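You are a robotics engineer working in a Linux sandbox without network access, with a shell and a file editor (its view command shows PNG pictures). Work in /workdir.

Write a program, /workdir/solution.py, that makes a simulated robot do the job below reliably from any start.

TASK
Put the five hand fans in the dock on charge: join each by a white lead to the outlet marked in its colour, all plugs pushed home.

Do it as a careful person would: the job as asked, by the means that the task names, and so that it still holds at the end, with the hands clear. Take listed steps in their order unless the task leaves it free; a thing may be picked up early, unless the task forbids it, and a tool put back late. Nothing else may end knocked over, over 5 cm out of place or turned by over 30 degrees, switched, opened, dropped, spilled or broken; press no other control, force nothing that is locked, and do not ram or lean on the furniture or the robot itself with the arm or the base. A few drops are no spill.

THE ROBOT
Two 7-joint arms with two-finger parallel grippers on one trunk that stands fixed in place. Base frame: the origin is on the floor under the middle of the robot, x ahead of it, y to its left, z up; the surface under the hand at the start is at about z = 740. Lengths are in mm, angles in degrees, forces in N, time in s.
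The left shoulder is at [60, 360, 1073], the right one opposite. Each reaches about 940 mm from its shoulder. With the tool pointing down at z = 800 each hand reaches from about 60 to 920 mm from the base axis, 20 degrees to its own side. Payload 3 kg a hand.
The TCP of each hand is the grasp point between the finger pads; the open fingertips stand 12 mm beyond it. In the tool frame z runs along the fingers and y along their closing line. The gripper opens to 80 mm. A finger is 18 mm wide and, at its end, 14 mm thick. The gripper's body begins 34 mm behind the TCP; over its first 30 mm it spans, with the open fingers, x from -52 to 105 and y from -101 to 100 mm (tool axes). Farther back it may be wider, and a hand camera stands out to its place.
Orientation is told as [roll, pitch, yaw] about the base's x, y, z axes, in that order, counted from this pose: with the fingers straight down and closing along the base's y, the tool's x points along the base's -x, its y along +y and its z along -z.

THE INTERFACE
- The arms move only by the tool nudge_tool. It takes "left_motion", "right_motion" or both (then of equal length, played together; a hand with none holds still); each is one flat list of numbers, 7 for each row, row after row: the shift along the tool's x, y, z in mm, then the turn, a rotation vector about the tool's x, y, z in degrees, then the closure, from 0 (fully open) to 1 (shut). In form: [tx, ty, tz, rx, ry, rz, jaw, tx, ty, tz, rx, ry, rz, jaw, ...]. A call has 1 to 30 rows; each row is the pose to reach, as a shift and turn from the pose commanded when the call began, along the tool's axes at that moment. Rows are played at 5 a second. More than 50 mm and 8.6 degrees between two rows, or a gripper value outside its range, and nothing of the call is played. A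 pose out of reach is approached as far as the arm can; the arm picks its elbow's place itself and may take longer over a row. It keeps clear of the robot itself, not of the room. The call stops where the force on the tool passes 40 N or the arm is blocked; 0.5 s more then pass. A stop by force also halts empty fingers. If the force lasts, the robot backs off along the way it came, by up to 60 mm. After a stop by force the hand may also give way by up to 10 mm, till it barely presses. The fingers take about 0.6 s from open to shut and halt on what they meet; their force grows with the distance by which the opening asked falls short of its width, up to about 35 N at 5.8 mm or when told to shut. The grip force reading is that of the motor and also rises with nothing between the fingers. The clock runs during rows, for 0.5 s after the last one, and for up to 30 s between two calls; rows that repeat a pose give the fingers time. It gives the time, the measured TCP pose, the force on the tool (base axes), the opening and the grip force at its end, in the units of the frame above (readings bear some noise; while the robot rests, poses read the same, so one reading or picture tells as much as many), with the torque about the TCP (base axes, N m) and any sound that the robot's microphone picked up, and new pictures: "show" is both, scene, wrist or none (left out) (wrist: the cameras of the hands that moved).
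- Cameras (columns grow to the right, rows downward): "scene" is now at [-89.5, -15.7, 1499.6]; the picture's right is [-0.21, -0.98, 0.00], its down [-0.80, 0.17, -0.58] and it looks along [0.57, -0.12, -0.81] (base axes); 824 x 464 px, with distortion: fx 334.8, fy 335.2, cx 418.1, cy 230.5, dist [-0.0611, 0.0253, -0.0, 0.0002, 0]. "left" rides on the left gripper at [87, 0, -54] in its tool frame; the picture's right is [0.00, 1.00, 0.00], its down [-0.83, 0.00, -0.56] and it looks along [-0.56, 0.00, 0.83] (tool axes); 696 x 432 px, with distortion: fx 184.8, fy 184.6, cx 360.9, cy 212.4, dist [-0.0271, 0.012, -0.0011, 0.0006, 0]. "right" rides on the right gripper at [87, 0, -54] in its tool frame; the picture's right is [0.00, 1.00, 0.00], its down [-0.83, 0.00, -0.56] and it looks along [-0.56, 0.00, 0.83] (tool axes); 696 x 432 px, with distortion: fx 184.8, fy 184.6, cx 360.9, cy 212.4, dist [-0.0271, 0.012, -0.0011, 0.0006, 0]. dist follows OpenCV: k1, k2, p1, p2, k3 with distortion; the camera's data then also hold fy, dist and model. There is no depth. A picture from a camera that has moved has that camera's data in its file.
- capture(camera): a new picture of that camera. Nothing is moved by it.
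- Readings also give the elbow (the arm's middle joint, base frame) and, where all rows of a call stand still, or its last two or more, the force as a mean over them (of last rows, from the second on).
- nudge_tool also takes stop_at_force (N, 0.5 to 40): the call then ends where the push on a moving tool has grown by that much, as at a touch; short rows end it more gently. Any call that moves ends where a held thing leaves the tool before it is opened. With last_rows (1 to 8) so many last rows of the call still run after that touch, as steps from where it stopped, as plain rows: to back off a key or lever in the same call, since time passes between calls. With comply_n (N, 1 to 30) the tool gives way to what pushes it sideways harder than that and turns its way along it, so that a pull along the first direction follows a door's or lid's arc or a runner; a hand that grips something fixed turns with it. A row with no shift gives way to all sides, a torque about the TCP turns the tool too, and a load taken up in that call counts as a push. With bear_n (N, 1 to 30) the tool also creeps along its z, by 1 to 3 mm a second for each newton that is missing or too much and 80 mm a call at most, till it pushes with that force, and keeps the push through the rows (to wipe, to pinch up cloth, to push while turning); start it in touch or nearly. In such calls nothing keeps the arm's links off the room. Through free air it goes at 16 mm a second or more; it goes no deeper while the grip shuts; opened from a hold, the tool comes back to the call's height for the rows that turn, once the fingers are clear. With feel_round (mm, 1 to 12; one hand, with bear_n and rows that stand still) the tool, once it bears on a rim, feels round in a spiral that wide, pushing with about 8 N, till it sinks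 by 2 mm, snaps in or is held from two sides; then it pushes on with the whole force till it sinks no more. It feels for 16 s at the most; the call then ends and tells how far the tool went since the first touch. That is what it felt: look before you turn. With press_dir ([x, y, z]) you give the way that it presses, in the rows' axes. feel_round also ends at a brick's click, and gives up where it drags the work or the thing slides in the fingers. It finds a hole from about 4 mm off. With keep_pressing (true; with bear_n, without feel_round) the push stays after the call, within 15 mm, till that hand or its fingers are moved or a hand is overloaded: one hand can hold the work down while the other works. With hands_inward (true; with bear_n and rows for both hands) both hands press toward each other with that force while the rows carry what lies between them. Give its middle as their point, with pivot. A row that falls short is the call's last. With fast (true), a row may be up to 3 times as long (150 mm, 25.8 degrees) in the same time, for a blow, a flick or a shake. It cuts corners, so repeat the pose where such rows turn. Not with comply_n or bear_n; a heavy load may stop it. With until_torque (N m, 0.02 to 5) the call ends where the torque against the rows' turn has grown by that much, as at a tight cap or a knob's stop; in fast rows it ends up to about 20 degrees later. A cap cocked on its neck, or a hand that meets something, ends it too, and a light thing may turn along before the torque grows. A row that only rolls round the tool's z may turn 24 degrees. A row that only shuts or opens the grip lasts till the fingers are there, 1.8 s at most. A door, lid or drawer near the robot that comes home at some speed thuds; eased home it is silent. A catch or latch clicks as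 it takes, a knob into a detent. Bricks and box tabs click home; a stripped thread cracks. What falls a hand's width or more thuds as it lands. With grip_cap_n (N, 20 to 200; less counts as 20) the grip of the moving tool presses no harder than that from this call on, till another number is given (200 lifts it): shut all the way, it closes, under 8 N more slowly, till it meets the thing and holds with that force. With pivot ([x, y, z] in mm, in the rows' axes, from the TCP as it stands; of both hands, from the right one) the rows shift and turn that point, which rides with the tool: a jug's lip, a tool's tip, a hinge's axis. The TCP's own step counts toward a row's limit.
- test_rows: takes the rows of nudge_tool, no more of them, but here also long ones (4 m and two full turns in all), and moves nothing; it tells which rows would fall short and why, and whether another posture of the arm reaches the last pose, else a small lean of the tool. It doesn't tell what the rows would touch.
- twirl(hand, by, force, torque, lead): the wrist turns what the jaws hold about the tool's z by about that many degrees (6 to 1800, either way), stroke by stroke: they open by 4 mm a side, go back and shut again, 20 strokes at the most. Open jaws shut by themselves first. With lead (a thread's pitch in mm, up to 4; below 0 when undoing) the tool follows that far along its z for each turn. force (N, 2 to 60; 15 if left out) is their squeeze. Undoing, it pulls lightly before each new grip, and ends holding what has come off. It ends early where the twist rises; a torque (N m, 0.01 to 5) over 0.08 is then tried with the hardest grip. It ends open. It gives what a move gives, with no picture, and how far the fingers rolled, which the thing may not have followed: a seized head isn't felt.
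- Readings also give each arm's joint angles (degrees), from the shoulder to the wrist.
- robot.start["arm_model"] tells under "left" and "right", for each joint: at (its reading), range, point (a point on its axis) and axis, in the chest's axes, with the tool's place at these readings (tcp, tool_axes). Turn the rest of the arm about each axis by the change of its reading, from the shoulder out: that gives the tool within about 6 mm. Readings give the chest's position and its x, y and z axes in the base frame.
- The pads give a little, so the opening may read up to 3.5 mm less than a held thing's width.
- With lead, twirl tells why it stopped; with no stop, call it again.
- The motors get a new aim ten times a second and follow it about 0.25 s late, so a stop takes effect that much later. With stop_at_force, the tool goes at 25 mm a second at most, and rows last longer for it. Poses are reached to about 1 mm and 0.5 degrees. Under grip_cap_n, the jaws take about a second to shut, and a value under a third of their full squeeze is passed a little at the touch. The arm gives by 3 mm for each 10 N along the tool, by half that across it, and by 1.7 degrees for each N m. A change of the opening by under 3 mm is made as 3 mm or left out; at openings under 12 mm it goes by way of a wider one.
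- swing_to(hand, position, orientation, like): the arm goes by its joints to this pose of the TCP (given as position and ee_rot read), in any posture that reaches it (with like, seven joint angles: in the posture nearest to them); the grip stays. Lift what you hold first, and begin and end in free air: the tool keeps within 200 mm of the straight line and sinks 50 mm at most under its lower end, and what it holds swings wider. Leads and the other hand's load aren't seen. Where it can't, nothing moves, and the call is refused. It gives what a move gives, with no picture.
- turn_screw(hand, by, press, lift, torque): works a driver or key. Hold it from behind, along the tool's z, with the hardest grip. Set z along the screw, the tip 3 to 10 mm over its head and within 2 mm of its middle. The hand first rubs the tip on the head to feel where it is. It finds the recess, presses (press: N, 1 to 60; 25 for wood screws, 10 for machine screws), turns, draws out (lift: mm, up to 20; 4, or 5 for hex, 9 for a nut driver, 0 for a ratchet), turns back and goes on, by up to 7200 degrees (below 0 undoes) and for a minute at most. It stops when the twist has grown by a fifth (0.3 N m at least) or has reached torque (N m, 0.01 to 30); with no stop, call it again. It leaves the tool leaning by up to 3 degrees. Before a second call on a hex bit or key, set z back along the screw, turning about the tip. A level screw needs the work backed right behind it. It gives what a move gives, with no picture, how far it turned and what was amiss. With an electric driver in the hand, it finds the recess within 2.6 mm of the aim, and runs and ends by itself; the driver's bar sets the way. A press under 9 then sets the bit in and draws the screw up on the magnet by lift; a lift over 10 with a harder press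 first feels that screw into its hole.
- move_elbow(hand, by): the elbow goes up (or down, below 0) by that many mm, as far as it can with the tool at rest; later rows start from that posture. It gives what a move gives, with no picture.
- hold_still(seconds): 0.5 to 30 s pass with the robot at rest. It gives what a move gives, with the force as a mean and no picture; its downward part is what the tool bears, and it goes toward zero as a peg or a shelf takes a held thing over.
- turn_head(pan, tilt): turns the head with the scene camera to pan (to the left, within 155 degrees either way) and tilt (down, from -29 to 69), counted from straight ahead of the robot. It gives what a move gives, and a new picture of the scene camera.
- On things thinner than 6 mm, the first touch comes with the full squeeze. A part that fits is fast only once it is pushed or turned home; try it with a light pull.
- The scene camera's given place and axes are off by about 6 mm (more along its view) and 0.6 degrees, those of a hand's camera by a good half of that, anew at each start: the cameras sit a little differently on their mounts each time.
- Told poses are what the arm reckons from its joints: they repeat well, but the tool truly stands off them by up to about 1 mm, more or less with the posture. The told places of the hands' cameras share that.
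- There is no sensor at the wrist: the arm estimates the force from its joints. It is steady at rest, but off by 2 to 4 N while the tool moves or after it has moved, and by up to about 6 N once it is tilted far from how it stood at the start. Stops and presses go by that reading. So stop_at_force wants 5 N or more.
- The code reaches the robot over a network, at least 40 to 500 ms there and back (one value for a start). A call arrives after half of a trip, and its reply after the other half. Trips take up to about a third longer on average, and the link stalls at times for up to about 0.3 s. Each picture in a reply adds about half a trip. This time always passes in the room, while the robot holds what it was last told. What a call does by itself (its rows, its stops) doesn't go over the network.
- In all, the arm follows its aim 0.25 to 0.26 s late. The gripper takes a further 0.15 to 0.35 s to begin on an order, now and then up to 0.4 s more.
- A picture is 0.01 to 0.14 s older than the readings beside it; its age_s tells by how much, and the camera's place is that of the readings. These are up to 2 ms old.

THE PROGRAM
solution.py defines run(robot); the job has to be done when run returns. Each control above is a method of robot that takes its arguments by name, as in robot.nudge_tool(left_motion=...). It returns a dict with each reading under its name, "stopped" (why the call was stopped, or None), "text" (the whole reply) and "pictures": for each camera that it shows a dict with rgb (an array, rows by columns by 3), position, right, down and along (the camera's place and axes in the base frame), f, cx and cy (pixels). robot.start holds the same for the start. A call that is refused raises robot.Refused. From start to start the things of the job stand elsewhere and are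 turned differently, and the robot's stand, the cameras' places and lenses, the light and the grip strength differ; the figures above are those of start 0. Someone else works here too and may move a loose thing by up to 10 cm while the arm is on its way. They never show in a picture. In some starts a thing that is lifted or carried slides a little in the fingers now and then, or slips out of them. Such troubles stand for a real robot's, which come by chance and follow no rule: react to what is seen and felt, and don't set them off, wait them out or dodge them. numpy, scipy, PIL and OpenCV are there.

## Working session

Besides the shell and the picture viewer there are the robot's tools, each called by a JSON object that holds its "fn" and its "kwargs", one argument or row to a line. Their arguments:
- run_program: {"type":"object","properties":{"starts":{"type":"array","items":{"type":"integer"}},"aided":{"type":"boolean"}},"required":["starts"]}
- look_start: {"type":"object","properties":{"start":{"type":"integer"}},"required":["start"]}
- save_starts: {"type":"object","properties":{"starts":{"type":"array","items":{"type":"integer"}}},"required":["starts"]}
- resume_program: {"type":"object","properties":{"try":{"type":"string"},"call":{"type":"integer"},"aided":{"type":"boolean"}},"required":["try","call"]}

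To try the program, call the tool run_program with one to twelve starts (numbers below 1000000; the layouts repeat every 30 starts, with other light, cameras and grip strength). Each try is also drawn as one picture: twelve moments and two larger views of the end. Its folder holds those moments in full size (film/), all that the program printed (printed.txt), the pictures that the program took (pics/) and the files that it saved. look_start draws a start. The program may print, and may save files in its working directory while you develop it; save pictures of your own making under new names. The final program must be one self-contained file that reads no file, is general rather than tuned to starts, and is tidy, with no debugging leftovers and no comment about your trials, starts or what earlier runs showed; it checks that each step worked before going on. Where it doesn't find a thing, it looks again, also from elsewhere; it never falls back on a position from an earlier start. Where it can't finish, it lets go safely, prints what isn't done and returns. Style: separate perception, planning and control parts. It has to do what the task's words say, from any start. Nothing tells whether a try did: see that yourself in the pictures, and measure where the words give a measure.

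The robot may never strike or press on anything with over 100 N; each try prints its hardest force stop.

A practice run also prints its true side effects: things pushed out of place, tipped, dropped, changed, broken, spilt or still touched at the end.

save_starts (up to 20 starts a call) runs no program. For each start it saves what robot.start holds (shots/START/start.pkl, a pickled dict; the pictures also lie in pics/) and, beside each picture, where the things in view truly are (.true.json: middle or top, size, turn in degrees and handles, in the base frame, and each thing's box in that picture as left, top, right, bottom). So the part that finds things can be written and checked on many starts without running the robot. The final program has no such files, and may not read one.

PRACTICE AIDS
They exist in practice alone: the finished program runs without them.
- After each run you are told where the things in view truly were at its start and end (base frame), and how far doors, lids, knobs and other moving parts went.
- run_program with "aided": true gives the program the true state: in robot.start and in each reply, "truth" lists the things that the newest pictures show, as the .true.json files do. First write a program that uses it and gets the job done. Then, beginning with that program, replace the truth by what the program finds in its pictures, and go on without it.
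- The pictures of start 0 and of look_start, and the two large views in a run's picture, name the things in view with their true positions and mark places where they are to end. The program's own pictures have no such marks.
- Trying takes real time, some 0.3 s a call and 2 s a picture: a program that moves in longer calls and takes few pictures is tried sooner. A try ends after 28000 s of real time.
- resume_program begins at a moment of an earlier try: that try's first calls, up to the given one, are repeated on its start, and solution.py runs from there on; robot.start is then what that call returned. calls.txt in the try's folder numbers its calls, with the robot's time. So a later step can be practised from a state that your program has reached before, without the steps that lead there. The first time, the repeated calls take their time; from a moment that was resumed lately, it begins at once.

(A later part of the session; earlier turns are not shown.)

```bash
cd /workdir && cat src/f_plan.py
```

```text
# ============================================================================
# Planning
# ============================================================================

# A plug is taken with the hand leaning back over its cord, and put in with the hand leaning forward.
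GRASP_TILT = -48.0
INSERTION_TILT = {LARGE: 42.0, SMALL: 39.5}   # the lesser keeps the camera off the hub
GRASP_BACK = {LARGE: 6.0, SMALL: 7.0}      # how far behind the plug's middle the TCP goes
CLEAN = 7.0                                # a grasp that costs less has a good hold and takes no cord with it
TRAVEL_HEIGHT = 175.0                      # of the TCP over the table
TETHER_REACH = 278.0                       # how far from one plugged end the other may be laid down
LANDING_X = -130.0                         # where, in the dock's frame, a hanging plug is let down
HANGING = 40.0                             # how far behind the TCP the cord hangs from a plug in the leaning grasp


@dataclass
class Station:
    """A pose of the TCP. The yaw isn't wrapped, so it tells which way round the wrist goes."""
    p: np.ndarray
    yaw: float = 0.0
    tilt: float = 0.0
    roll: float = 0.0

    @property
    def angles(self):
        return vec(self.yaw, self.tilt, self.roll)

    @property
    def pose(self):
        return Pose(self.p, tool_axes(*self.angles))

    def shifted(self, shift):
        return replace(self, p=self.p + shift)

    def at_height(self, z):
        return replace(self, p=vec(self.p[0], self.p[1], z))

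    def toward(self, other, share):
        return Station(self.p + share * (other.p - self.p), *(self.angles + share * (other.angles - self.angles)))

    def following(self, before, after):
        """This station, moved over the table as a plug is from one pose to another."""
        swing = wrap(heading(after.R[:, 0]) - heading(before.R[:, 0]))
        return Station(after.p + turn(0, 0, swing) @ (self.p - before.p), self.yaw + swing, self.tilt).at_height(self.p[2])


def camera_station(place, yaw=0.0, tilt=CAMERA_DOWN_TILT):
    return Station(place - tool_axes(yaw, tilt) @ CAMERA_IN_TOOL, yaw, tilt)


def wrist_yaw(hand, yaw):
    """The equal yaw that lies in this wrist's range."""
    return SIDE[hand] * ((SIDE[hand] * yaw + 215) % 360 - 215)


def fingertip_depth(tilt):
    """How far the fingers' lowest edge lies below the TCP."""
    return 12 * np.cos(np.radians(tilt)) + 9 * abs(np.sin(np.radians(tilt)))


@lru_cache
def hand_points(opening, shut_to=None):
    """Points on the underside of the hand, with the fingers' way from this opening to a narrower one."""
    inside = (opening if shut_to is None else shut_to + 3) / 2
    fingers = [(x, side * y, z) for side in (1, -1) for z, half, inner, outer in
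               ((12, 9, 0, 14), (8, 9, 0, 14.5), (2, 9, 0, 15), (-4, 9, 0, 15), (-10, 10, 2, 21), (-16, 11, 4, 27),
                (-25, 12, 5, 31))
               for x in np.linspace(-half, half, 5) for y in np.linspace(inside + inner, opening / 2 + outer, 6)]
    body = [(x, y, z) for y in np.linspace(-106, 106, 28)
            for x, z in ((0, -32), (-23, -32), (23, -32), (-32, -42), (32, -42), (-34, -62), (34, -62))]
    block = [(x, y, z) for y in np.linspace(-27, 27, 9) for x, z in ((-42, -43), (-52, -43), (-52, -52), (-53, -65),
                                                                     (-54, -80), (-47, -110), (-47, -135))]
    camera = [(x, y, z) for y in (-18, 0, 18) for x, z in ((55, -52), (74, -50), (91, -44), (110, -66))]
    return np.array(fingers + body + block + camera, float)


def obstacles(dock, holes):
    """Boxes, in the dock's frame, round the dock and the plugs that stand in these holes."""
    return DOCK_BOXES + [(p - (9, 12, 0), p + (9, 12, 48)) for p in map(dock.frame.local, holes)]


class Relief:
    """Heights over the table of all that is in the hand's way when it goes for one plug, or for a cord."""

    def __init__(self, survey, leads, plug=None, with_own_cord=True):
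        self.survey, self.table = survey, survey.dock.table
        self.heights = np.where(survey.white > 0.6, 2 * CORD_RADIUS, -np.inf).astype(np.float32)
        self.without([plug] if plug else [])
        for lead in sorted(leads, key=lambda lead: plug not in lead.plugs):
            if lead.cord is not None and plug not in lead.plugs:
                self._stroke(lead.cord, 2, 2 * CORD_RADIUS)
            elif lead.cord is not None and not with_own_cord:
                near, far = np.array_split(lead.cord if plug is lead.small else lead.cord[::-1], 2)
                self._stroke(near, 11, -np.inf)
                self._stroke(far, 4, 2 * CORD_RADIUS)
        for other in survey.plugs:
            if other is not plug:
                self._stroke(other.spine(7)[1:-1], other.shape.body[1] - 3, 2 * other.pose.p[2] - other.lowest
                             - self.table + 1)
        x, y = np.meshgrid(survey.XS, survey.YS, indexing="ij")
        for low, high in survey.boxes:
            inside = (x > low[0] - 2) & (x < high[0] + 2) & (y > low[1] - 2) & (y < high[1] + 2)
            self.heights[inside] = np.maximum(self.heights[inside], high[2] + HUB_HEIGHT + 1.5)

    def _stroke(self, points, width, height):
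        mask = np.zeros(self.heights.shape, np.uint8)
        line = np.column_stack(self.survey.cell(np.array(points))[::-1]).astype(np.int32)
        cv2.polylines(mask, [line], False, 1, int(round(width / Survey.CELL)))
        self.heights[mask > 0] = height

    def without(self, plugs, cord=None):
        """Count these plugs, and this cord, as taken away."""
        for plug in plugs:
            self._stroke([plug.tail - 6 * plug.axis, plug.pose.p + 17 * plug.axis], plug.shape.body[1] + 9, -np.inf)
        if cord is not None:
            self._stroke(cord, 11, -np.inf)
        return self

    def blockage(self, points):
        """Per set of points: (how many touch cords alone, how deep the deepest lies in something taller)."""
        heights = self.heights[self.survey.cell(points)]
        depth = heights - (points[..., 2] - self.table)
        tall = heights > 2 * CORD_RADIUS
        return ((depth > 0) & ~tall).sum(-1), np.where(tall, np.maximum(depth, 0), 0).max(-1)


@dataclass
class Grasp:
    station: Station
    opening: float
    cost: float = 0.0
    slack: float = 0.0      # for a grasp on a cord, how much of it lies between the fingers and the plug


def leaning_station(hand, plug, table, askew=0.0):
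    """Where the hand takes a plug so that it can put it in. The fingers straighten a plug that lies askew."""
    yaw = heading(plug.axis) + 180 + askew
    place = plug.pose.p + GRASP_BACK[plug.shape] * direction(yaw)
    return Station(vec(place[0], place[1], table + fingertip_depth(GRASP_TILT)), wrist_yaw(hand, yaw), GRASP_TILT)


def leaning_grasp(hand, plug, relief):
    """The leaning grasp, if the plug lies flat on bare table and the hand has room; else None."""
    width = plug.shape.body[1]
    bed = lying(plug.shape, plug.pose.p, heading(plug.axis), relief.table - 3).apply(
        [(x, side * (width / 2 + y), 0) for x in range(-16, 23, 3) for y in (2, 4, 6) for side in (1, -1)])
    if plug.roll > 15 or abs(plug.pitch) > 6 or plug.lowest > relief.table + 2.5 or relief.blockage(bed)[0] > 2:
        return None
    for askew, gap in ((0, 5), (0, 3), (8, 5), (-8, 5)):
        station = leaning_station(hand, plug, relief.table, askew)
        cords, depth = relief.blockage(station.pose.apply(hand_points(width + 2 * gap, width)))
        if cords < 3 and depth == 0 and -130 < SIDE[hand] * station.yaw < 125:
            return Grasp(station, width + 2 * gap)
    return None


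def faces_tip(station, plug):
    """Whether the camera is on the side of the plug's tip, as in the leaning grasp."""
    return direction(station.yaw) @ plug.axis < 0


def upright_grasps(hand, plug, relief, leans=(0, -15, 15)):
    """Grasps from above that have room, best first. Those that touch no cord cost less than CLEAN."""
    grasps, width = [], plug.shape.body[2 if plug.on_edge else 1]
    for along, rise, flip, lean, gap in itertools.product((0, -5, 5, -10, 10), (1.2, 4.3), (180, 0), leans, (5, 3)):
        place = plug.pose.p + along * plug.axis
        height = max(relief.table, place[2] - plug.shape.body[2] / 2 - 2) + rise + fingertip_depth(lean)
        station = Station(vec(place[0], place[1], height), wrist_yaw(hand, heading(plug.axis) + flip), lean)
        cords, depth = relief.blockage(station.pose.apply(hand_points(width + 2 * gap, width)))
        if depth == 0:
            cost = min(cords, 12) + 0.1 * cords + 0.15 * abs(along) + 2.5 * (rise - 1.2) + 0.08 * abs(lean)
            grasps.append(Grasp(station, width + 2 * gap, cost + 0.5 * (5 - gap)))
    return sorted(grasps, key=lambda grasp: grasp.cost + CLEAN / 2 * (not faces_tip(grasp.station, plug)))


def cord_grasps(hand, cord, evidence, relief):
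    """Grasps from above on a cord, given from its plug on, that have room and take nothing else; best first."""
    grasps, dock = [], relief.survey.dock
    local = dock.frame.local(cord)
    for k in range(1, len(cord) - 2):
        way, height = unit(cord[k + 2] - cord[k - 1]), cord[k, 2] - relief.table
        if evidence[max(k - 2, 0):k + 3].mean() < 0.55 or abs(way[2]) > 0.9 or local[k, 0] < dock.edge + 14:
            continue
        for swing, overlap, opening in itertools.product((0, -25, 25, 180, 155, 205), (9, 4.5, 0.5), (22, 13)):
            tips = max(height - overlap, 0.0) if height > 7 else 0.0
            station = Station(vec(*cord[k, :2], relief.table + tips + fingertip_depth(0)),
                              wrist_yaw(hand, heading(way) + swing))
            cords, depth = relief.blockage(station.pose.apply(hand_points(opening, 8.0)))
            if depth == 0 and cords < 3:
                cost = (0.1 * k * CORD_STEP + 0.1 * abs(wrap(2 * swing)) + 0.02 * abs(station.yaw) + 2 * cords
                        + 0.7 * (9 - overlap) + 3 * (opening < 20) * (1 + (height > 7)) + 4 * (local[k, 0] > 10))
                grasps.append(Grasp(station, opening, cost, (k + 1) * CORD_STEP))
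    return sorted(grasps, key=lambda grasp: grasp.cost)


def hauling_way(hand, grasp, plug, way, place, relief, tether):
    """Stations by which a plug is lifted on its cord, which runs this way in the fingers, and laid down at a place.

    None if the cord's other end would be pulled."""
    start, axis, hang = grasp.station, place.R[:, 0], grasp.slack + plug.shape.length
    yaw = start.yaw + np.clip(wrap(heading(-axis) - heading(way)), -70, 70)
    yaw = yaw if wrist_yaw(hand, yaw) == yaw else start.yaw
    tip = vec(*(place.p + axis * plug.shape.length / 2)[:2], relief.table + fingertip_depth(0))
    below = np.vstack([np.linspace(a, b, 30) for a, b in ((plug.pose.p, start.p), (start.p, tip))])
    height = min(hang, 130.0) + max(relief.blockage(np.column_stack([below[:, :2], np.full(60, relief.table)]))[1], 0)
    laying = [Station(tip - back * axis + up * UP, yaw) for back, up in
              ((18, height), (18, 0.8 * min(hang, 130.0)), (0.65 * hang, 0.45 * min(hang, 130.0)), (0.95 * hang, 5.0))]
    for k, station in enumerate(laying):
        depth = relief.blockage(station.pose.apply(hand_points(grasp.opening + 8)))[1]
        laying[k] = station.shifted((depth + 8) * (depth > 0) * UP)
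    stations = [start.at_height(max(laying[0].p[2], start.p[2] + 20))] + laying
    if tether is None or all(np.linalg.norm(s.p - tether - 35 * UP) < CORD_LENGTH - 45 - grasp.slack for s in stations):
        return stations
    return None


def leaning_over(start, goal, table):
    """Stations by which the fingers, on both sides of a plug, go from an upright grasp to the leaning one."""
    stations = [start.toward(replace(goal, yaw=start.yaw), share) for share in np.linspace(0, 1, 8)[1:]]
    return [station.at_height(table + fingertip_depth(station.tilt) + 2.0) for station in stations]


def scrapes(hand, plug, relief):
    """Strokes of a fingertip's edge that draw a flat plug out to where it can be grasped, best first.

    Each is (station, shift)."""
    width, top, options = plug.shape.body[1], 2 * plug.pose.p[2] - plug.lowest, []
    track = [(x, y, 0) for x in np.linspace(-0.4, 0.45, 10) * plug.shape.length for y in np.linspace(0, 1, 10)]
    for yaw, length in itertools.product(heading(plug.axis) + vec(90, -90), (14, 22, 30)):
        shift = -length * direction(yaw)
        swept = vec(*plug.pose.p[:2], relief.table + 1) + np.array(track) @ [
            direction(heading(plug.axis)), shift * (1 + (width / 2 + 3) / length), UP]
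        cords, depth = relief.blockage(swept)
        grasps = [upright_grasps(hand, Plug(plug.shape, plug.pose.shifted(shift * (1 + error / length))), relief, (0,))
                  for error in (-3, 1)]
        cost = 0.1 * length + np.mean([min([grasp.cost for grasp in some], default=np.inf) for some in grasps])
        if depth > 0 or cost > CLEAN + 3:
            continue
        for tilt, beyond, along in itertools.product((30, 24, 18), (2.0, 0.5, -1.0), (0, 7, -7)):
            edge = plug.pose.p + (width / 2 + beyond) * direction(yaw) + along * plug.axis
            edge[2] = top - 3.2
            start = Station(edge - tool_axes(yaw, tilt) @ (9, 0, 12), wrist_yaw(hand, yaw), tilt)
            hull = start.pose.apply(hand_points(3.0)) + np.linspace(0, 1, 4)[:, None, None] * shift
            if relief.blockage(hull.reshape(-1, 3))[1] == 0:
                options.append((cost + 0.3 * cords - 1.5 * beyond + 0.15 * abs(along) - 0.05 * tilt
                                + 0.01 * abs(start.yaw), start, shift))
    return [option[1:] for option in sorted(options, key=lambda option: option[0])]


def bearing(dock, socket, points):
    """The direction from a socket to these points: 0 toward the table's front, more than 0 to the left."""
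    local = dock.frame.local(points) - dock.frame.local(socket)
    return np.degrees(np.arctan2(local[..., 1], -local[..., 0]))


def resting_places(hand, plug, lead, relief, span, hole, avoid, reach=TETHER_REACH):
    """(cost, pose), best first, in which a plug could be laid on bare table with room for the hand to lean over.

    span is the range of x in the dock's frame; hole, if any, is the next that its lead goes into; avoid lists
    (point, radius) of places to keep away from. A cord that is pushed back, kinked or turned far would spring or
    twist."""
    dock, shape, tether = relief.survey.dock, plug.shape, lead.socket
    anchor = tether if lead.cord is None else lead.cord[len(lead.cord) // 2]
    anchor = plug.tail - 150 * plug.axis if anchor is None else anchor
    spots = plane_grid(dock.frame, np.arange(*span, 10.0), np.arange(-450, 451, 15.0), -HUB_HEIGHT)
    spots = spots.reshape(-1, 3)
    spots = spots[relief.survey.known[relief.survey.cell(spots)] & (SIDE[hand] * spots[:, 1] > -270)]
    if tether is not None:
        spots = spots[np.linalg.norm(spots - tether, axis=1) < reach]
    distance = np.linalg.norm(spots - plug.pose.p, axis=1)
    penalty = (0.1 * distance + 0.3 * np.maximum(distance - 150, 0)
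               + sum(20.0 * (np.linalg.norm(spots - point, axis=1) < radius) for point, radius in avoid))
    if hole is not None:
        penalty += 0.4 * np.maximum(abs(spots - hole)[:, 1] - 250, 0)
    if tether is None:
        penalty += 0.25 * np.maximum(np.linalg.norm(plug.pose.p - anchor) - np.linalg.norm(spots - anchor, axis=1), 0)
        penalty += 30 * plug.on_edge * (distance < 60)
    elif plug.on_edge:      # an arch of cord that leans to one side twists it; drawn taut to the other side, it doesn't
        wanted = -np.copysign(25, bearing(dock, tether, plug.pose.p))
        penalty += 3 * abs(bearing(dock, tether, spots) - wanted) + reach - np.linalg.norm(spots - tether, axis=1)
    else:
        penalty += 0.6 * np.maximum(abs(bearing(dock, tether, spots)) - 20, 0)
    bed = plane_grid(Pose(vec(0, 0, 0.5), np.eye(3)), np.arange(-30, 30, 3.5), np.arange(-30, 31, 3.5)).reshape(-1, 3)
    hull, options = hand_points(shape.body[1] + 12) * (1, 1.02, 1), []
    for yaw in SIDE[hand] * np.arange(-105, 106, 15):
        model = Plug(shape, lying(shape, (0, 0), yaw + 180, 0))
        leaning = leaning_station(hand, model, 0).shifted(-3 * model.axis)
        points = np.vstack([bed @ model.pose.R.T, leaning.pose.apply(hull),
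                            Station(vec(0, 0, 13), yaw).pose.apply(hull)])
        cords, depth = relief.blockage(spots[:, None] + points[points[:, 2] < 90])
        trailing = anchor - (spots - 25 * model.axis)
        kink = abs(wrap(np.degrees(np.arctan2(trailing[:, 1], trailing[:, 0])) - yaw))
        swing = abs(wrap(yaw + 180 - heading(plug.axis)))
        shoulder = np.linalg.norm((spots - 130 * model.axis - SHOULDER * (1, SIDE[hand], 1))[:, :2], axis=1)
        cost = (penalty + 4 * np.minimum(cords, 10) + 0.5 * cords + 100 * (depth > 0) + 5 * depth
                + 0.08 * swing + 0.5 * max(swing - 50, 0) * (not plug.on_edge)
                + 0.3 * np.maximum(kink - 25, 0) + 0.03 * abs(yaw) + 0.2 * max(SIDE[hand] * yaw - 75, 0)
                + 0.5 * np.maximum(shoulder - 630, 0) + 0.5 * np.maximum(300 - shoulder, 0))
        options += [(cost[i], lying(shape, spots[i], yaw + 180, relief.table)) for i in np.argsort(cost)[:2]]
    return sorted(options, key=lambda option: option[0])


def insertion_station(hole, held, dock, height, tilt=None):
    """The station at which the held plug (given in tool axes) stands upright with its tip this high over a hole."""
    if tilt is None:
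        tilt = 90 - np.degrees(np.arctan2(held.axis[2], held.axis[0]))
    tip = held.pose.p + held.axis * held.shape.length / 2
    return Station(hole + height * UP - tool_axes(dock.yaw, tilt) @ tip, dock.yaw, tilt)


def landing_place(relief, socket):
    """A bare place in front of a socket on which the other plug of its lead can be let down."""
    dock = relief.survey.dock
    row = dock.frame.local(socket)[1]
    wanted = row + 0.3 * np.clip(row, -FAN_PITCH, FAN_PITCH) * (abs(row) < 1.5 * FAN_PITCH)
    ys = wanted + np.arange(-60, 61, 10)
    spots = plane_grid(dock.frame, [LANDING_X], ys, -HUB_HEIGHT)[0]
    bed = plane_grid(Pose(0.5 * UP, dock.frame.R), np.arange(-20, 70, 3), np.arange(-35, 36, 3)).reshape(-1, 3)
    cords, depth = relief.blockage(spots[:, None] + bed)
    return spots[np.argmin(0.3 * abs(ys - wanted) + np.minimum(cords, 40) + 3 * depth)]


def dangling_way(start, over, foot, landing):
    """Stations from a leaning grasp to over a hole, by which the lead is lifted over foot till it hangs free, which
    parts it from other leads and undoes its coils, and is let down with its other plug on the landing place."""
    def above(place, height):
        return replace(start, p=vec(*place[:2], landing[2] + height) - HANGING * direction(start.yaw))
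    top = CORD_LENGTH + LARGE.length + 50
    lifted, down = above(foot, 250), above(landing, top - 70)
    return [start.toward(lifted, 0.35).at_height(landing[2] + 125), lifted, above(foot, top), *[above(landing, top)] * 6,
            down, down.toward(over, 0.4).at_height(landing[2] + 285), down.toward(over, 0.8).at_height(landing[2] + 205)]


def arching_way(start, over, tether):
    """Stations from a leaning grasp to over a hole, by which a cord that is plugged into a fan at its other end is
    lifted clear of the fan's loop."""
    high = tether + 185 * unit((start.p - tether) * (1, 1, 0)) + 225 * UP
    return low_way(start, over) + [replace(start.toward(over, 0.45), p=high), over.at_height(tether[2] + 175)]


def low_way(start, over):
    return [start.shifted(100 * UP + 26 * unit(over.p - start.p))]


def transfer_ways(start, over, lead, dock, landing):
    """The ways by which a plug of this lead can go from a leaning grasp to over its hole, best first."""
    if lead.socket is not None:
        return [arching_way(start, over, lead.socket), low_way(start, over)]
    x, y, z = dock.frame.local(lead.middle)
    foot = dock.frame.apply((np.clip(x, LANDING_X, -50), y, z))
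    return [dangling_way(start, over, landing + share * (foot - landing), landing) for share in (1, 0.5, 0)] + [
        low_way(start, over)]


def next_fan(fans, dock):
    """Middle fans first, and none whose large plug would stand where the camera must go for a later one."""
    def blocks(fan):
        outlet = ROW[dock.outlet_of_fan[fan]] * OUTLET_PITCH
        return any(abs(outlet - ROW[other] * FAN_PITCH) < 30 for other in fans if other != fan)
    return min(fans, key=lambda fan: (blocks(fan), abs(ROW[fan]), fan))


def lead_for(fan, fans, leads, dock):
    """Of the leads that fall to this fan's side when all are shared out along the row, the one farthest in front."""
    places = dock.frame.local([lead.middle for lead in leads])
    doubts = [(lead.doubt + 150 * (len(lead.plugs) < 2)) ** 2 for lead in leads]
    cost = (places[:, 1] - FAN_PITCH * ROW[fans, None]) ** 2 + doubts
    cost[fans.index(fan)] -= 1e7
    shares = [j for i, j in zip(*linear_sum_assignment(cost)) if np.sign(ROW[fans[i]]) == np.sign(ROW[fan])]
    return leads[min(shares, key=lambda j: dock.frame.local([plug.pose.p for plug in leads[j].plugs])[:, 0].mean())]
```

```bash
cd /workdir && cat src/g_ctl.py; sed -n 1,260p src/h_job.py
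```

```text
# ============================================================================
# Control
# ============================================================================

OUT_OF_REACH = "out of reach"


class Setback(Exception):
    """A step didn't work out; the job looks again and goes on from what it finds."""


class Arm:
    """One arm with its gripper and camera."""

    def __init__(self, robot, hand):
        self.robot, self.hand, self.side = robot, hand, SIDE[hand]
        self.shoulder = SHOULDER * (1, self.side, 1)
        self.reply = robot.start
        self.mount = np.zeros(6)
        self.dock = None
        self.snapped = False            # whether a plug has been heard to go home
        self.opening = min(self.width, FULL_OPENING)
        self.station = Station(np.zeros(3))
        self._adopt_pose()

    @property
    def pose(self):
        angles = Rotation.from_euler("xyz", self.reply[self.hand + "_ee_rot"], degrees=True)
        return Pose(vec(*self.reply[self.hand + "_position"]), angles.as_matrix() @ TOOL_DOWN)

    @property
    def width(self):
        return self.reply[self.hand + "_grip_width"]

    @property
    def force(self):
        return vec(*self.reply[self.hand + "_contact_force"])

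    def _adopt_pose(self):
        """Count from the measured pose, as the robot does after a stop."""
        self.aim = self.pose
        pitch, roll, yaw = Rotation.from_matrix(self.aim.R @ TOOL_DOWN).as_euler("yxz", degrees=True)
        self.station = Station(self.aim.p, self.station.yaw + wrap(yaw - self.station.yaw), -pitch, roll)

    def _note(self, reply):
        self.reply = reply
        self.snapped |= any(line.startswith("heard") and "snap" in line for line in reply["text"].splitlines())
        debug_reply(self, reply)  #DBG

    def _path(self, stations, step, angle):
        path, here = [], self.station
        for goal in stations:
            swing = np.linalg.norm(goal.angles - here.angles)
            count = max(1, int(np.ceil(max(np.linalg.norm(goal.p - here.p) / step, swing / angle))))
            path += [here.toward(goal, (k + 1) / count) for k in range(count)]
            here = goal
        return path

    def _rows(self, path):
        closure = 1 - self.opening / FULL_OPENING
        rows = [(*self.aim.local(s.p), *rotvec_of(self.aim.R.T @ s.pose.R), closure) for s in path]
        return {self.hand + "_motion": [float(value) for row in rows for value in row]}

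    def can_follow(self, *stations):
        for step, angle in ((100, 25), (200, 45), (400, 90)):
            path = self._path(stations, step, angle)
            if len(path) <= 30:
                try:
                    return "fall short" not in self.robot.test_rows(**self._rows(path))["text"]
                except self.robot.Refused:
                    break
        return False

    def move(self, *stations, step=40.0, rest=1, **options):
        """Go through these stations. Returns why the move ended early, or None."""
        path = self._path(stations, step, 7.5)
        path += path[-1:] * rest
        for start in range(0, len(path), 20):
            part = path[start:start + 20]
            try:
                self._note(self.robot.nudge_tool(**self._rows(part), **options))
            except self.robot.Refused as refusal:
                self._adopt_pose()
                return str(refusal)
            self.station, self.aim = part[-1], part[-1].pose
            short = OUT_OF_REACH in self.reply["text"] or np.linalg.norm(self.pose.p - self.aim.p) > 12
            if self.reply["stopped"] or short:
                self._adopt_pose()
                return self.reply["stopped"] or (OUT_OF_REACH if short else None)
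        return None

    def go(self, *stations, **options):
        """A move that has to get through."""
        why = self.move(*stations, **options)
        if why:
            debug("stopped", why[:90], self.force)  #DBG
            raise Setback(f"the {self.hand} arm didn't get through")

    def close_in(self, target, heights, **options):
        """Come down over a target by stages, each making up for what the arm missed sideways in the last."""
        offset = np.zeros(3)
        for height in heights:
            self.go(target.shifted(height * UP + offset), step=14, **options)
            offset = offset + np.clip(0.9 * (target.p - self.pose.p) * (1, 1, 0), -2, 2)
        return target.shifted(offset)

    def open(self, opening):
        self.opening = opening
        self.move(self.station, rest=2)

    def shut(self, gently=False):
        """Shut the fingers. Returns the width of what they hold."""
        self.opening = 0.0
        self.move(self.station, rest=6 if gently else 2, grip_cap_n=20 if gently else 200)
        return self.width

    def ease_wrist(self, goal, *stations):
        """Go to goal in a posture from which the further stations are in reach. If need be the wrist is taken round
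        first: the hand leans back, turns aside, leans forward again and turns back."""
        detours = [[]] + [[replace(goal, tilt=tilt), replace(goal, tilt=tilt, yaw=goal.yaw + swing),
                           replace(goal, yaw=goal.yaw + swing)]
                          for tilt in (10, -15) for swing in (40, -40, 70, -70, 100, -100)]
        for further in (stations, stations, stations[:1]):
            detour = next((way for way in detours if self.can_follow(*way, goal, *further)), None)
            debug("ease", detour and detour[1].angles, self.reply[self.hand + "_joint angles"]) if detour != [] else 0  #DBG
            if detour is not None and not self.move(*detour, goal, step=16, rest=2) and self.can_follow(*further):
                return
        self.go(goal, step=16, rest=2)

    def look(self):
        reply = self.robot.capture(camera=self.hand)
        view = View(reply["pictures"][self.hand], self.mount, self.pose, self.width)
        debug_view(self, reply, view)  #DBG
        return view

    def _swing(self, place):
        like = [-self.side * heading(place - self.shoulder), -20, 0, 145, 0, 58, 0]
        try:
            self._note(self.robot.swing_to(hand=self.hand, position=[float(v) for v in place],
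                                           orientation=[0.0, 0.0, 0.0], like=[float(v) for v in like]))
        except self.robot.Refused:
            return False
        self.station = Station(place)
        self._adopt_pose()
        return np.linalg.norm(self.pose.p - place) < 20

    def withdraw(self, place):
        """Rise clear of everything and swing to this place, into the posture in the middle of the joints' ranges."""
        high = self.station.at_height(max(self.station.p[2], place[2]))
        unfolded = high.shifted(150 * unit((high.p - self.shoulder) * (1, 1, 0)))
        for station in (high, replace(high, tilt=0.0), unfolded, replace(unfolded, tilt=0.0),
                        high.toward(Station(place), 0.5), Station(place), None):
            if station:
                self.move(station, rest=0)
            if (self.pose.p[2] > place[2] - 50 or not station) and self._swing(place):
                return
            debug("withdraw failed", self.pose.p, self.reply[self.hand + "_joint angles"])  #DBG
        if np.linalg.norm(self.pose.p - place) > 40:
            raise Setback(f"the {self.hand} arm couldn't draw back")


# ============================================================================
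# The job
# ============================================================================

TABLE_GUESS = 740.0
PARKING = vec(400, 560, 1060)
# (yaw, tilt, the camera's place in the dock's frame) for the left hand; mirrored for the right.
CALIBRATION_VIEWS = [(0, -34, (0, 0, 190)), (0, 10, (-10, 60, 170)), (0, 45, (-110, 0, 125)),
                     (-55, 0, (-50, 85, 160)), (-110, -15, (10, 70, 175))]
SURVEY_PLACES = [(-45, -130, 215), (-120, -20, 200), (-45, 90, 215), (-120, 200, 200), (-30, 310, 205)]
FAR_SURVEY_PLACE = (-100, 440, 200)
# The camera's place and the tool's tilt.
DOCK_VIEWS = [(-90, -100, 175, 10), (10, -60, 230, -15), (-60, 0, 195, 0), (10, 60, 230, -15), (-90, 100, 175, 10)]
LOOSE_OPENING = 10.0        # hides little of a picture and still can't shut on a cord
SURVEY_REACH = 130.0        # how far past the robot's middle a hand's camera goes
ROUNDS = 2
STEPS_PER_PLUG = 14
RUN_IN = 22.0               # a plug is drawn forward by this much as it is laid down, which straightens its cord
PUSH_FORCE = 28.0
# A plug that misses its hole is tried elsewhere, and one that sticks part way at another lean: (x, y, tilt) in the
# dock's frame. Its cord may have lifted its tail when it was taken, so most tries have less tilt.
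SEARCH_PATTERN = [(0, 0, 0), (-1.4, 0, -8), (1.5, 0, 0), (3, 0, 0), (0, 1.4, 0), (0, -1.4, 0), (0.5, 0, -10),
                  (-1.5, 0, 0), (-2.8, 0, -14), (4.5, 0, 0), (2.5, 0, -10), (-3, 0, 0)]
LEAN_PATTERN = [(0, 0, 0), (0, 0, -5), (0, 0, 4), (0, 0, -10), (0, 1.5, -3), (0, -1.5, -3), (0, 0, 8)]


class Job:
    def __init__(self, robot):
        self.robot = robot
        self.arms = {hand: Arm(robot, hand) for hand in SIDE}
        self.working = None             # the arm that is over the table
        self.rough_dock = None          # the dock's frame as the head's camera has it
        self.leads = []                 # the unfinished leads as last seen
        self.lead = None                # the one of them that is being worked on
        self.seated = set()             # (shape, fan) of each plug that is home
        self.begin_plug()
        self.taken_at = None            # the station at which the plug in the fingers was picked up
        self.way_back = []              # stations that lead back toward it with the cord clear of the dock

    def begin_plug(self):
        self.setbacks = self.scrapes_in_a_row = 0
        self.tried_places = []          # (point, radius) where a plug has been laid down
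        self.tried_grasps = []          # where the cord has been reached for

    # ---- arms

    def park(self, arm):
        arm.withdraw(PARKING * (1, arm.side, 1))

    def take_over(self, hand):
        """Get the other arm out of the way, and this one ready over the table."""
        arm = self.arms[hand]
        if self.working not in (None, arm):
            self.park(self.working)
        elif self.working is arm:
            along = np.clip(arm.side * arm.dock.frame.local(arm.station.p)[1], 0, 300)
            arm.withdraw(arm.dock.frame.apply((-80, arm.side * along, 220)))
        self.working = arm
        return arm

    def route(self, arm, goal):
        """Stations that lead up, over everything, and to the place above goal."""
        height = (arm.dock.table if arm.dock else TABLE_GUESS) + TRAVEL_HEIGHT
        rise = [arm.station.at_height(height)] if arm.station.p[2] < height - 25 else []
        return rise + [goal if goal.p[2] > height - 25 else goal.at_height(height)]

    def look_from(self, arm, station):
        arm.move(*self.route(arm, station), station)
        return arm.look()

    # ---- the dock

    def find_dock(self):
        best = (None, 0.0)
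        for pan, tilt in ((0, 54), (-18, 50), (18, 50), (0, 40)):
            view = View(self.robot.turn_head(pan=pan, tilt=tilt)["pictures"]["scene"])
            best = max(best, locate_dock(view, TABLE_GUESS), key=lambda found: found[1])
            if best[1] > 2.7:
                break
        return best[0]

    def measure_dock(self, arm):
        rough = self.rough_dock
        for attempt in range(3):
            frame, views = rough.nudged(vec(-15 * attempt, 20 * attempt * arm.side, 0, 0, 0, 0)), []
            for yaw, tilt, place in CALIBRATION_VIEWS:
                place = frame.apply(vec(*place) * (1, arm.side, 1))
                views.append(self.look_from(arm, camera_station(place, heading(frame.R[:, 0]) + yaw * arm.side, tilt)))
                if len(views) == 1:
                    rough, _ = locate_labels(views[0], rough)
                    frame = frame if attempt else rough
            result = calibrate(views, rough)
            if result:
                arm.mount, arm.dock = result
                debug("dock", arm.hand, arm.mount, arm.dock.frame.p, arm.dock.yaw, arm.dock.outlet_of_fan)  #DBG
                return
        raise Setback("the dock could not be measured")

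    def check_dock(self):
        """Strike off the plugs that no longer stand in their holes."""
        arm = self.take_over(self.working.hand)
        views = self.dock_views(arm, arm.dock.frame.p)
        debug("final", views[-1].no)  #DBG
        for shape, fan in [key for key in self.seated if gone_from(views, key[0], self.hole(arm, *key))]:
            print(f"The {shape.name} plug of fan {fan + 1} from the left has come out.")
            self.seated.remove((shape, fan))
            if shape is LARGE:
                self.leads.append(Lead(socket=arm.dock.sockets[fan]))

    def hole(self, arm, shape, fan):
        return arm.dock.sockets[fan] if shape is SMALL else arm.dock.outlets[arm.dock.outlet_of_fan[fan]]

    # ---- the table

    def survey_views(self, arm, places):
        arm.opening = LOOSE_OPENING
        farthest = -SURVEY_REACH - arm.side * arm.dock.frame.p[1]
        places = [arm.dock.frame.apply((x, max(y, farthest) * arm.side, z)) for x, y, z in places]
        if np.linalg.norm(places[-1] - arm.station.p) < np.linalg.norm(places[0] - arm.station.p):
            places.reverse()
        return [self.look_from(arm, camera_station(place, arm.dock.yaw)) for place in places]

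    def dock_views(self, arm, place):
        """Pictures of the dock, from above and from the front, round this place in its row."""
        arm.opening = LOOSE_OPENING
        middle = arm.side * max(arm.side * arm.dock.frame.local(place)[1], -60 - arm.side * arm.dock.frame.p[1])
        return [self.look_from(arm, camera_station(arm.dock.frame.apply((x, middle + y, z)), arm.dock.yaw, tilt))
                for x, y, z, tilt in DOCK_VIEWS]

    def take_stock(self, arm, views):
        """Find the plugs in these pictures of the table and regroup the leads."""
        survey = Survey(views, arm.dock, obstacles(arm.dock, [self.hole(arm, *key) for key in self.seated]))
        debug_survey(arm, survey)  #DBG
        self.leads = pair_plugs(survey, self.leads)
        return survey

    def overview(self):
        """Look over the whole table with both hands, each of which first measures the dock."""
        views = []
        for hand in SIDE:
            arm = self.take_over(hand)
            if not arm.dock:
                self.measure_dock(arm)
            views += self.survey_views(arm, SURVEY_PLACES[1:] + [FAR_SURVEY_PLACE] * bool(self.seated))
        edge = self.take_stock(arm, views).front_edge()
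        for arm in self.arms.values():
            arm.dock.edge = edge if np.isinf(arm.dock.edge) else arm.dock.edge

    def survey(self, arm):
        """Look over this arm's part of the table, from other places after a setback, and find the lead in hand."""
        places = np.array(SURVEY_PLACES) + [(0, 0, 0), (-25, 40, 0), (25, -40, 0)][self.setbacks % 3]
        outermost = max([arm.side * arm.dock.frame.local(p.pose.p)[1] for p in self.lead.plugs], default=0)
        if outermost > 340 or self.setbacks > 1:
            places = np.vstack([places, FAR_SURVEY_PLACE])
        survey = self.take_stock(arm, self.survey_views(arm, places))
        same = [lead for lead in self.leads if lead.socket is self.lead.socket]
        if not same:
            self.leads.append(self.lead)
            raise Setback("no lead is in sight")
        self.lead = min(same, key=lambda lead: unlike(lead, self.lead) + 40 * (not lead.small) + 0.01 * sum(
            np.linalg.norm(lead.plugs[0].pose.p - old.pose.p) for old in self.lead.plugs if lead.plugs))
        debug_leads(self)  #DBG
        return survey

    # ---- handling plugs on the table

    def approach(self, arm, plug, station, opening):
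        """Look from above a station and come down close over it. Returns the plug as seen there, and the station
        moved with it."""
        arm.opening = opening
        arm.go(*self.route(arm, station), station.shifted(45 * UP), step=32)
        view = arm.look()
        seen = plug_at(view, plug)
        debug_plug("close", view, seen)  #DBG
        if not seen:
            raise Setback(f"the {plug.shape.name} plug is no longer where it was")
        return seen, arm.close_in(station.following(plug.pose, seen.pose), (16,))

    def lower(self, arm, station, beyond=0.0):
        """Go down to a station, or a little beyond, till something is felt. Returns the height above the station."""
        for height, step in ((4.0, 4.0), (-beyond, 1.5)):
            if arm.station.p[2] > station.p[2] + height and arm.move(station.shifted(height * UP), step=step,
                                                                     rest=int(height <= 0), stop_at_force=6.0):
                break
        debug("down", arm.pose.p[2] - station.p[2], arm.force)  #DBG
        return arm.pose.p[2] - station.p[2]

    def take(self, arm, plug, station):
        """From just above the leaning grasp, touch the table and shut. Returns the plug in tool axes."""
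        gap = self.lower(arm, station, 2.5)
        gap = gap if gap < 1.5 else self.lower(arm, station, 2.5)
        if gap > 2.5:
            raise Setback("the hand met something above the table")
        width = arm.shut()
        debug("grip", width)  #DBG
        if abs(width - plug.shape.body[1] + 0.7) > 0.9:
            raise Setback(f"the fingers didn't shut cleanly on the {plug.shape.name} plug")
        self.taken_at = arm.station
        held = arm.pose.inverse() @ lying(plug.shape, plug.pose.p, arm.station.yaw + 180,
                                          arm.pose.p[2] - fingertip_depth(GRASP_TILT) - max(gap - 0.7, 0))
        return Plug(plug.shape, Pose(held.p * (1, 0, 1), TOOL_DOWN @ turn(0, GRASP_TILT, 0) @ turn(0, 0, 180)))

    def let_go(self, arm):
        """Open a little and draw the fingers back along themselves."""
        self.taken_at, self.way_back = None, []
        arm.open(min(arm.width + 9, FULL_OPENING))
        arm.move(arm.station.shifted(-32 * arm.aim.R[:, 2] + 6 * UP), step=12, rest=0)

    def can_insert(self, arm, way, grasp, hole):
        """Whether the arm can go this way to a leaning grasp, and on from there to the hole."""
        over = Station(hole + (-10, 0, 90), arm.dock.yaw, 20)
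        return arm.can_follow(*way, grasp, *low_way(grasp, over), over)

    def plan_carry(self, arm, survey, lead, plug, hole, limit, avoid):
        """The best grasp under this cost and a resting place, both in reach: (grasp, place, lift), or None."""
        grasps = [g for g in upright_grasps(arm.hand, plug, Relief(survey, self.leads, plug)) if g.cost < limit]
        if not grasps:
            return None
        relief = Relief(survey, self.leads, plug, with_own_cord=False)
        places = resting_places(arm.hand, plug, lead, relief, (arm.dock.edge + 26, 60), hole, self.tried_places + avoid)
        flipped = [g for g in grasps if faces_tip(g.station, plug) != faces_tip(grasps[0].station, plug)]
        places = [place for cost, place in places[:8] if cost < places[0][0] + 40 + 20 * self.setbacks]
        for grasp, place in itertools.product(grasps[:1] + flipped[:1], places):
            start, end = grasp.station, grasp.station.following(plug.pose, place)
            leaning = leaning_station(arm.hand, Plug(plug.shape, place), relief.table)
            if faces_tip(start, plug) and abs(end.yaw - leaning.yaw) > 90:
                continue
            if arm.can_follow(*self.route(arm, start), start, end, leaning.shifted(40 * UP), leaning):
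                hull = np.vstack([hand_points(grasp.opening), box_corners((-33, -9, 0), (33, 9, 14))])
                behind = end.shifted(-RUN_IN * place.R[:, 0])
                way = np.vstack([a.toward(b, share).pose.apply(hull) for a, b in ((start, behind), (behind, end))
                                 for share in np.linspace(0, 1, 16)])
                return grasp, place, relief.blockage(way)[1] + 22
        return None

    def carry(self, arm, plug, grasp, place, lift):
        """Take a plug from above and set it down, still in the fingers."""
        debug("carry", plug.shape.name, grasp.cost, grasp.station.p, grasp.station.angles, place.p, heading(-place.R[:, 0]))  #DBG
        seen, start = self.approach(arm, plug, grasp.station, grasp.opening)
        if self.lower(arm, start) > 4.0:
            raise Setback("the fingers met something above the table")
        if arm.shut() < 5:
            raise Setback(f"the fingers missed the {plug.shape.name} plug")
        debug("grip", arm.width)  #DBG
        self.taken_at = arm.station
        end = arm.station.following(seen.pose, place)
        end = end.at_height(max(end.p[2] + place.p[2] - seen.pose.p[2], arm.dock.table + fingertip_depth(end.tilt)))
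        plug.pose = place
        self.tried_places.append((place.p, 30.0))
        self.scrapes_in_a_row = 0
        extra = np.clip(0.5 * np.linalg.norm(end.p - arm.station.p) - lift, 0, 50)      # lifts the cord over things, too
        arm.go(arm.station.shifted((lift + extra) * UP), end.shifted((lift + extra) * UP - (RUN_IN + 0.4 * extra) * plug.axis),
               end.shifted(lift * UP), end.shifted(10 * UP), step=22, rest=0)
        if arm.width < 5:
            raise Setback(f"the {plug.shape.name} plug slipped out of the fingers")
        self.lower(arm, end)
        self.taken_at = None
```

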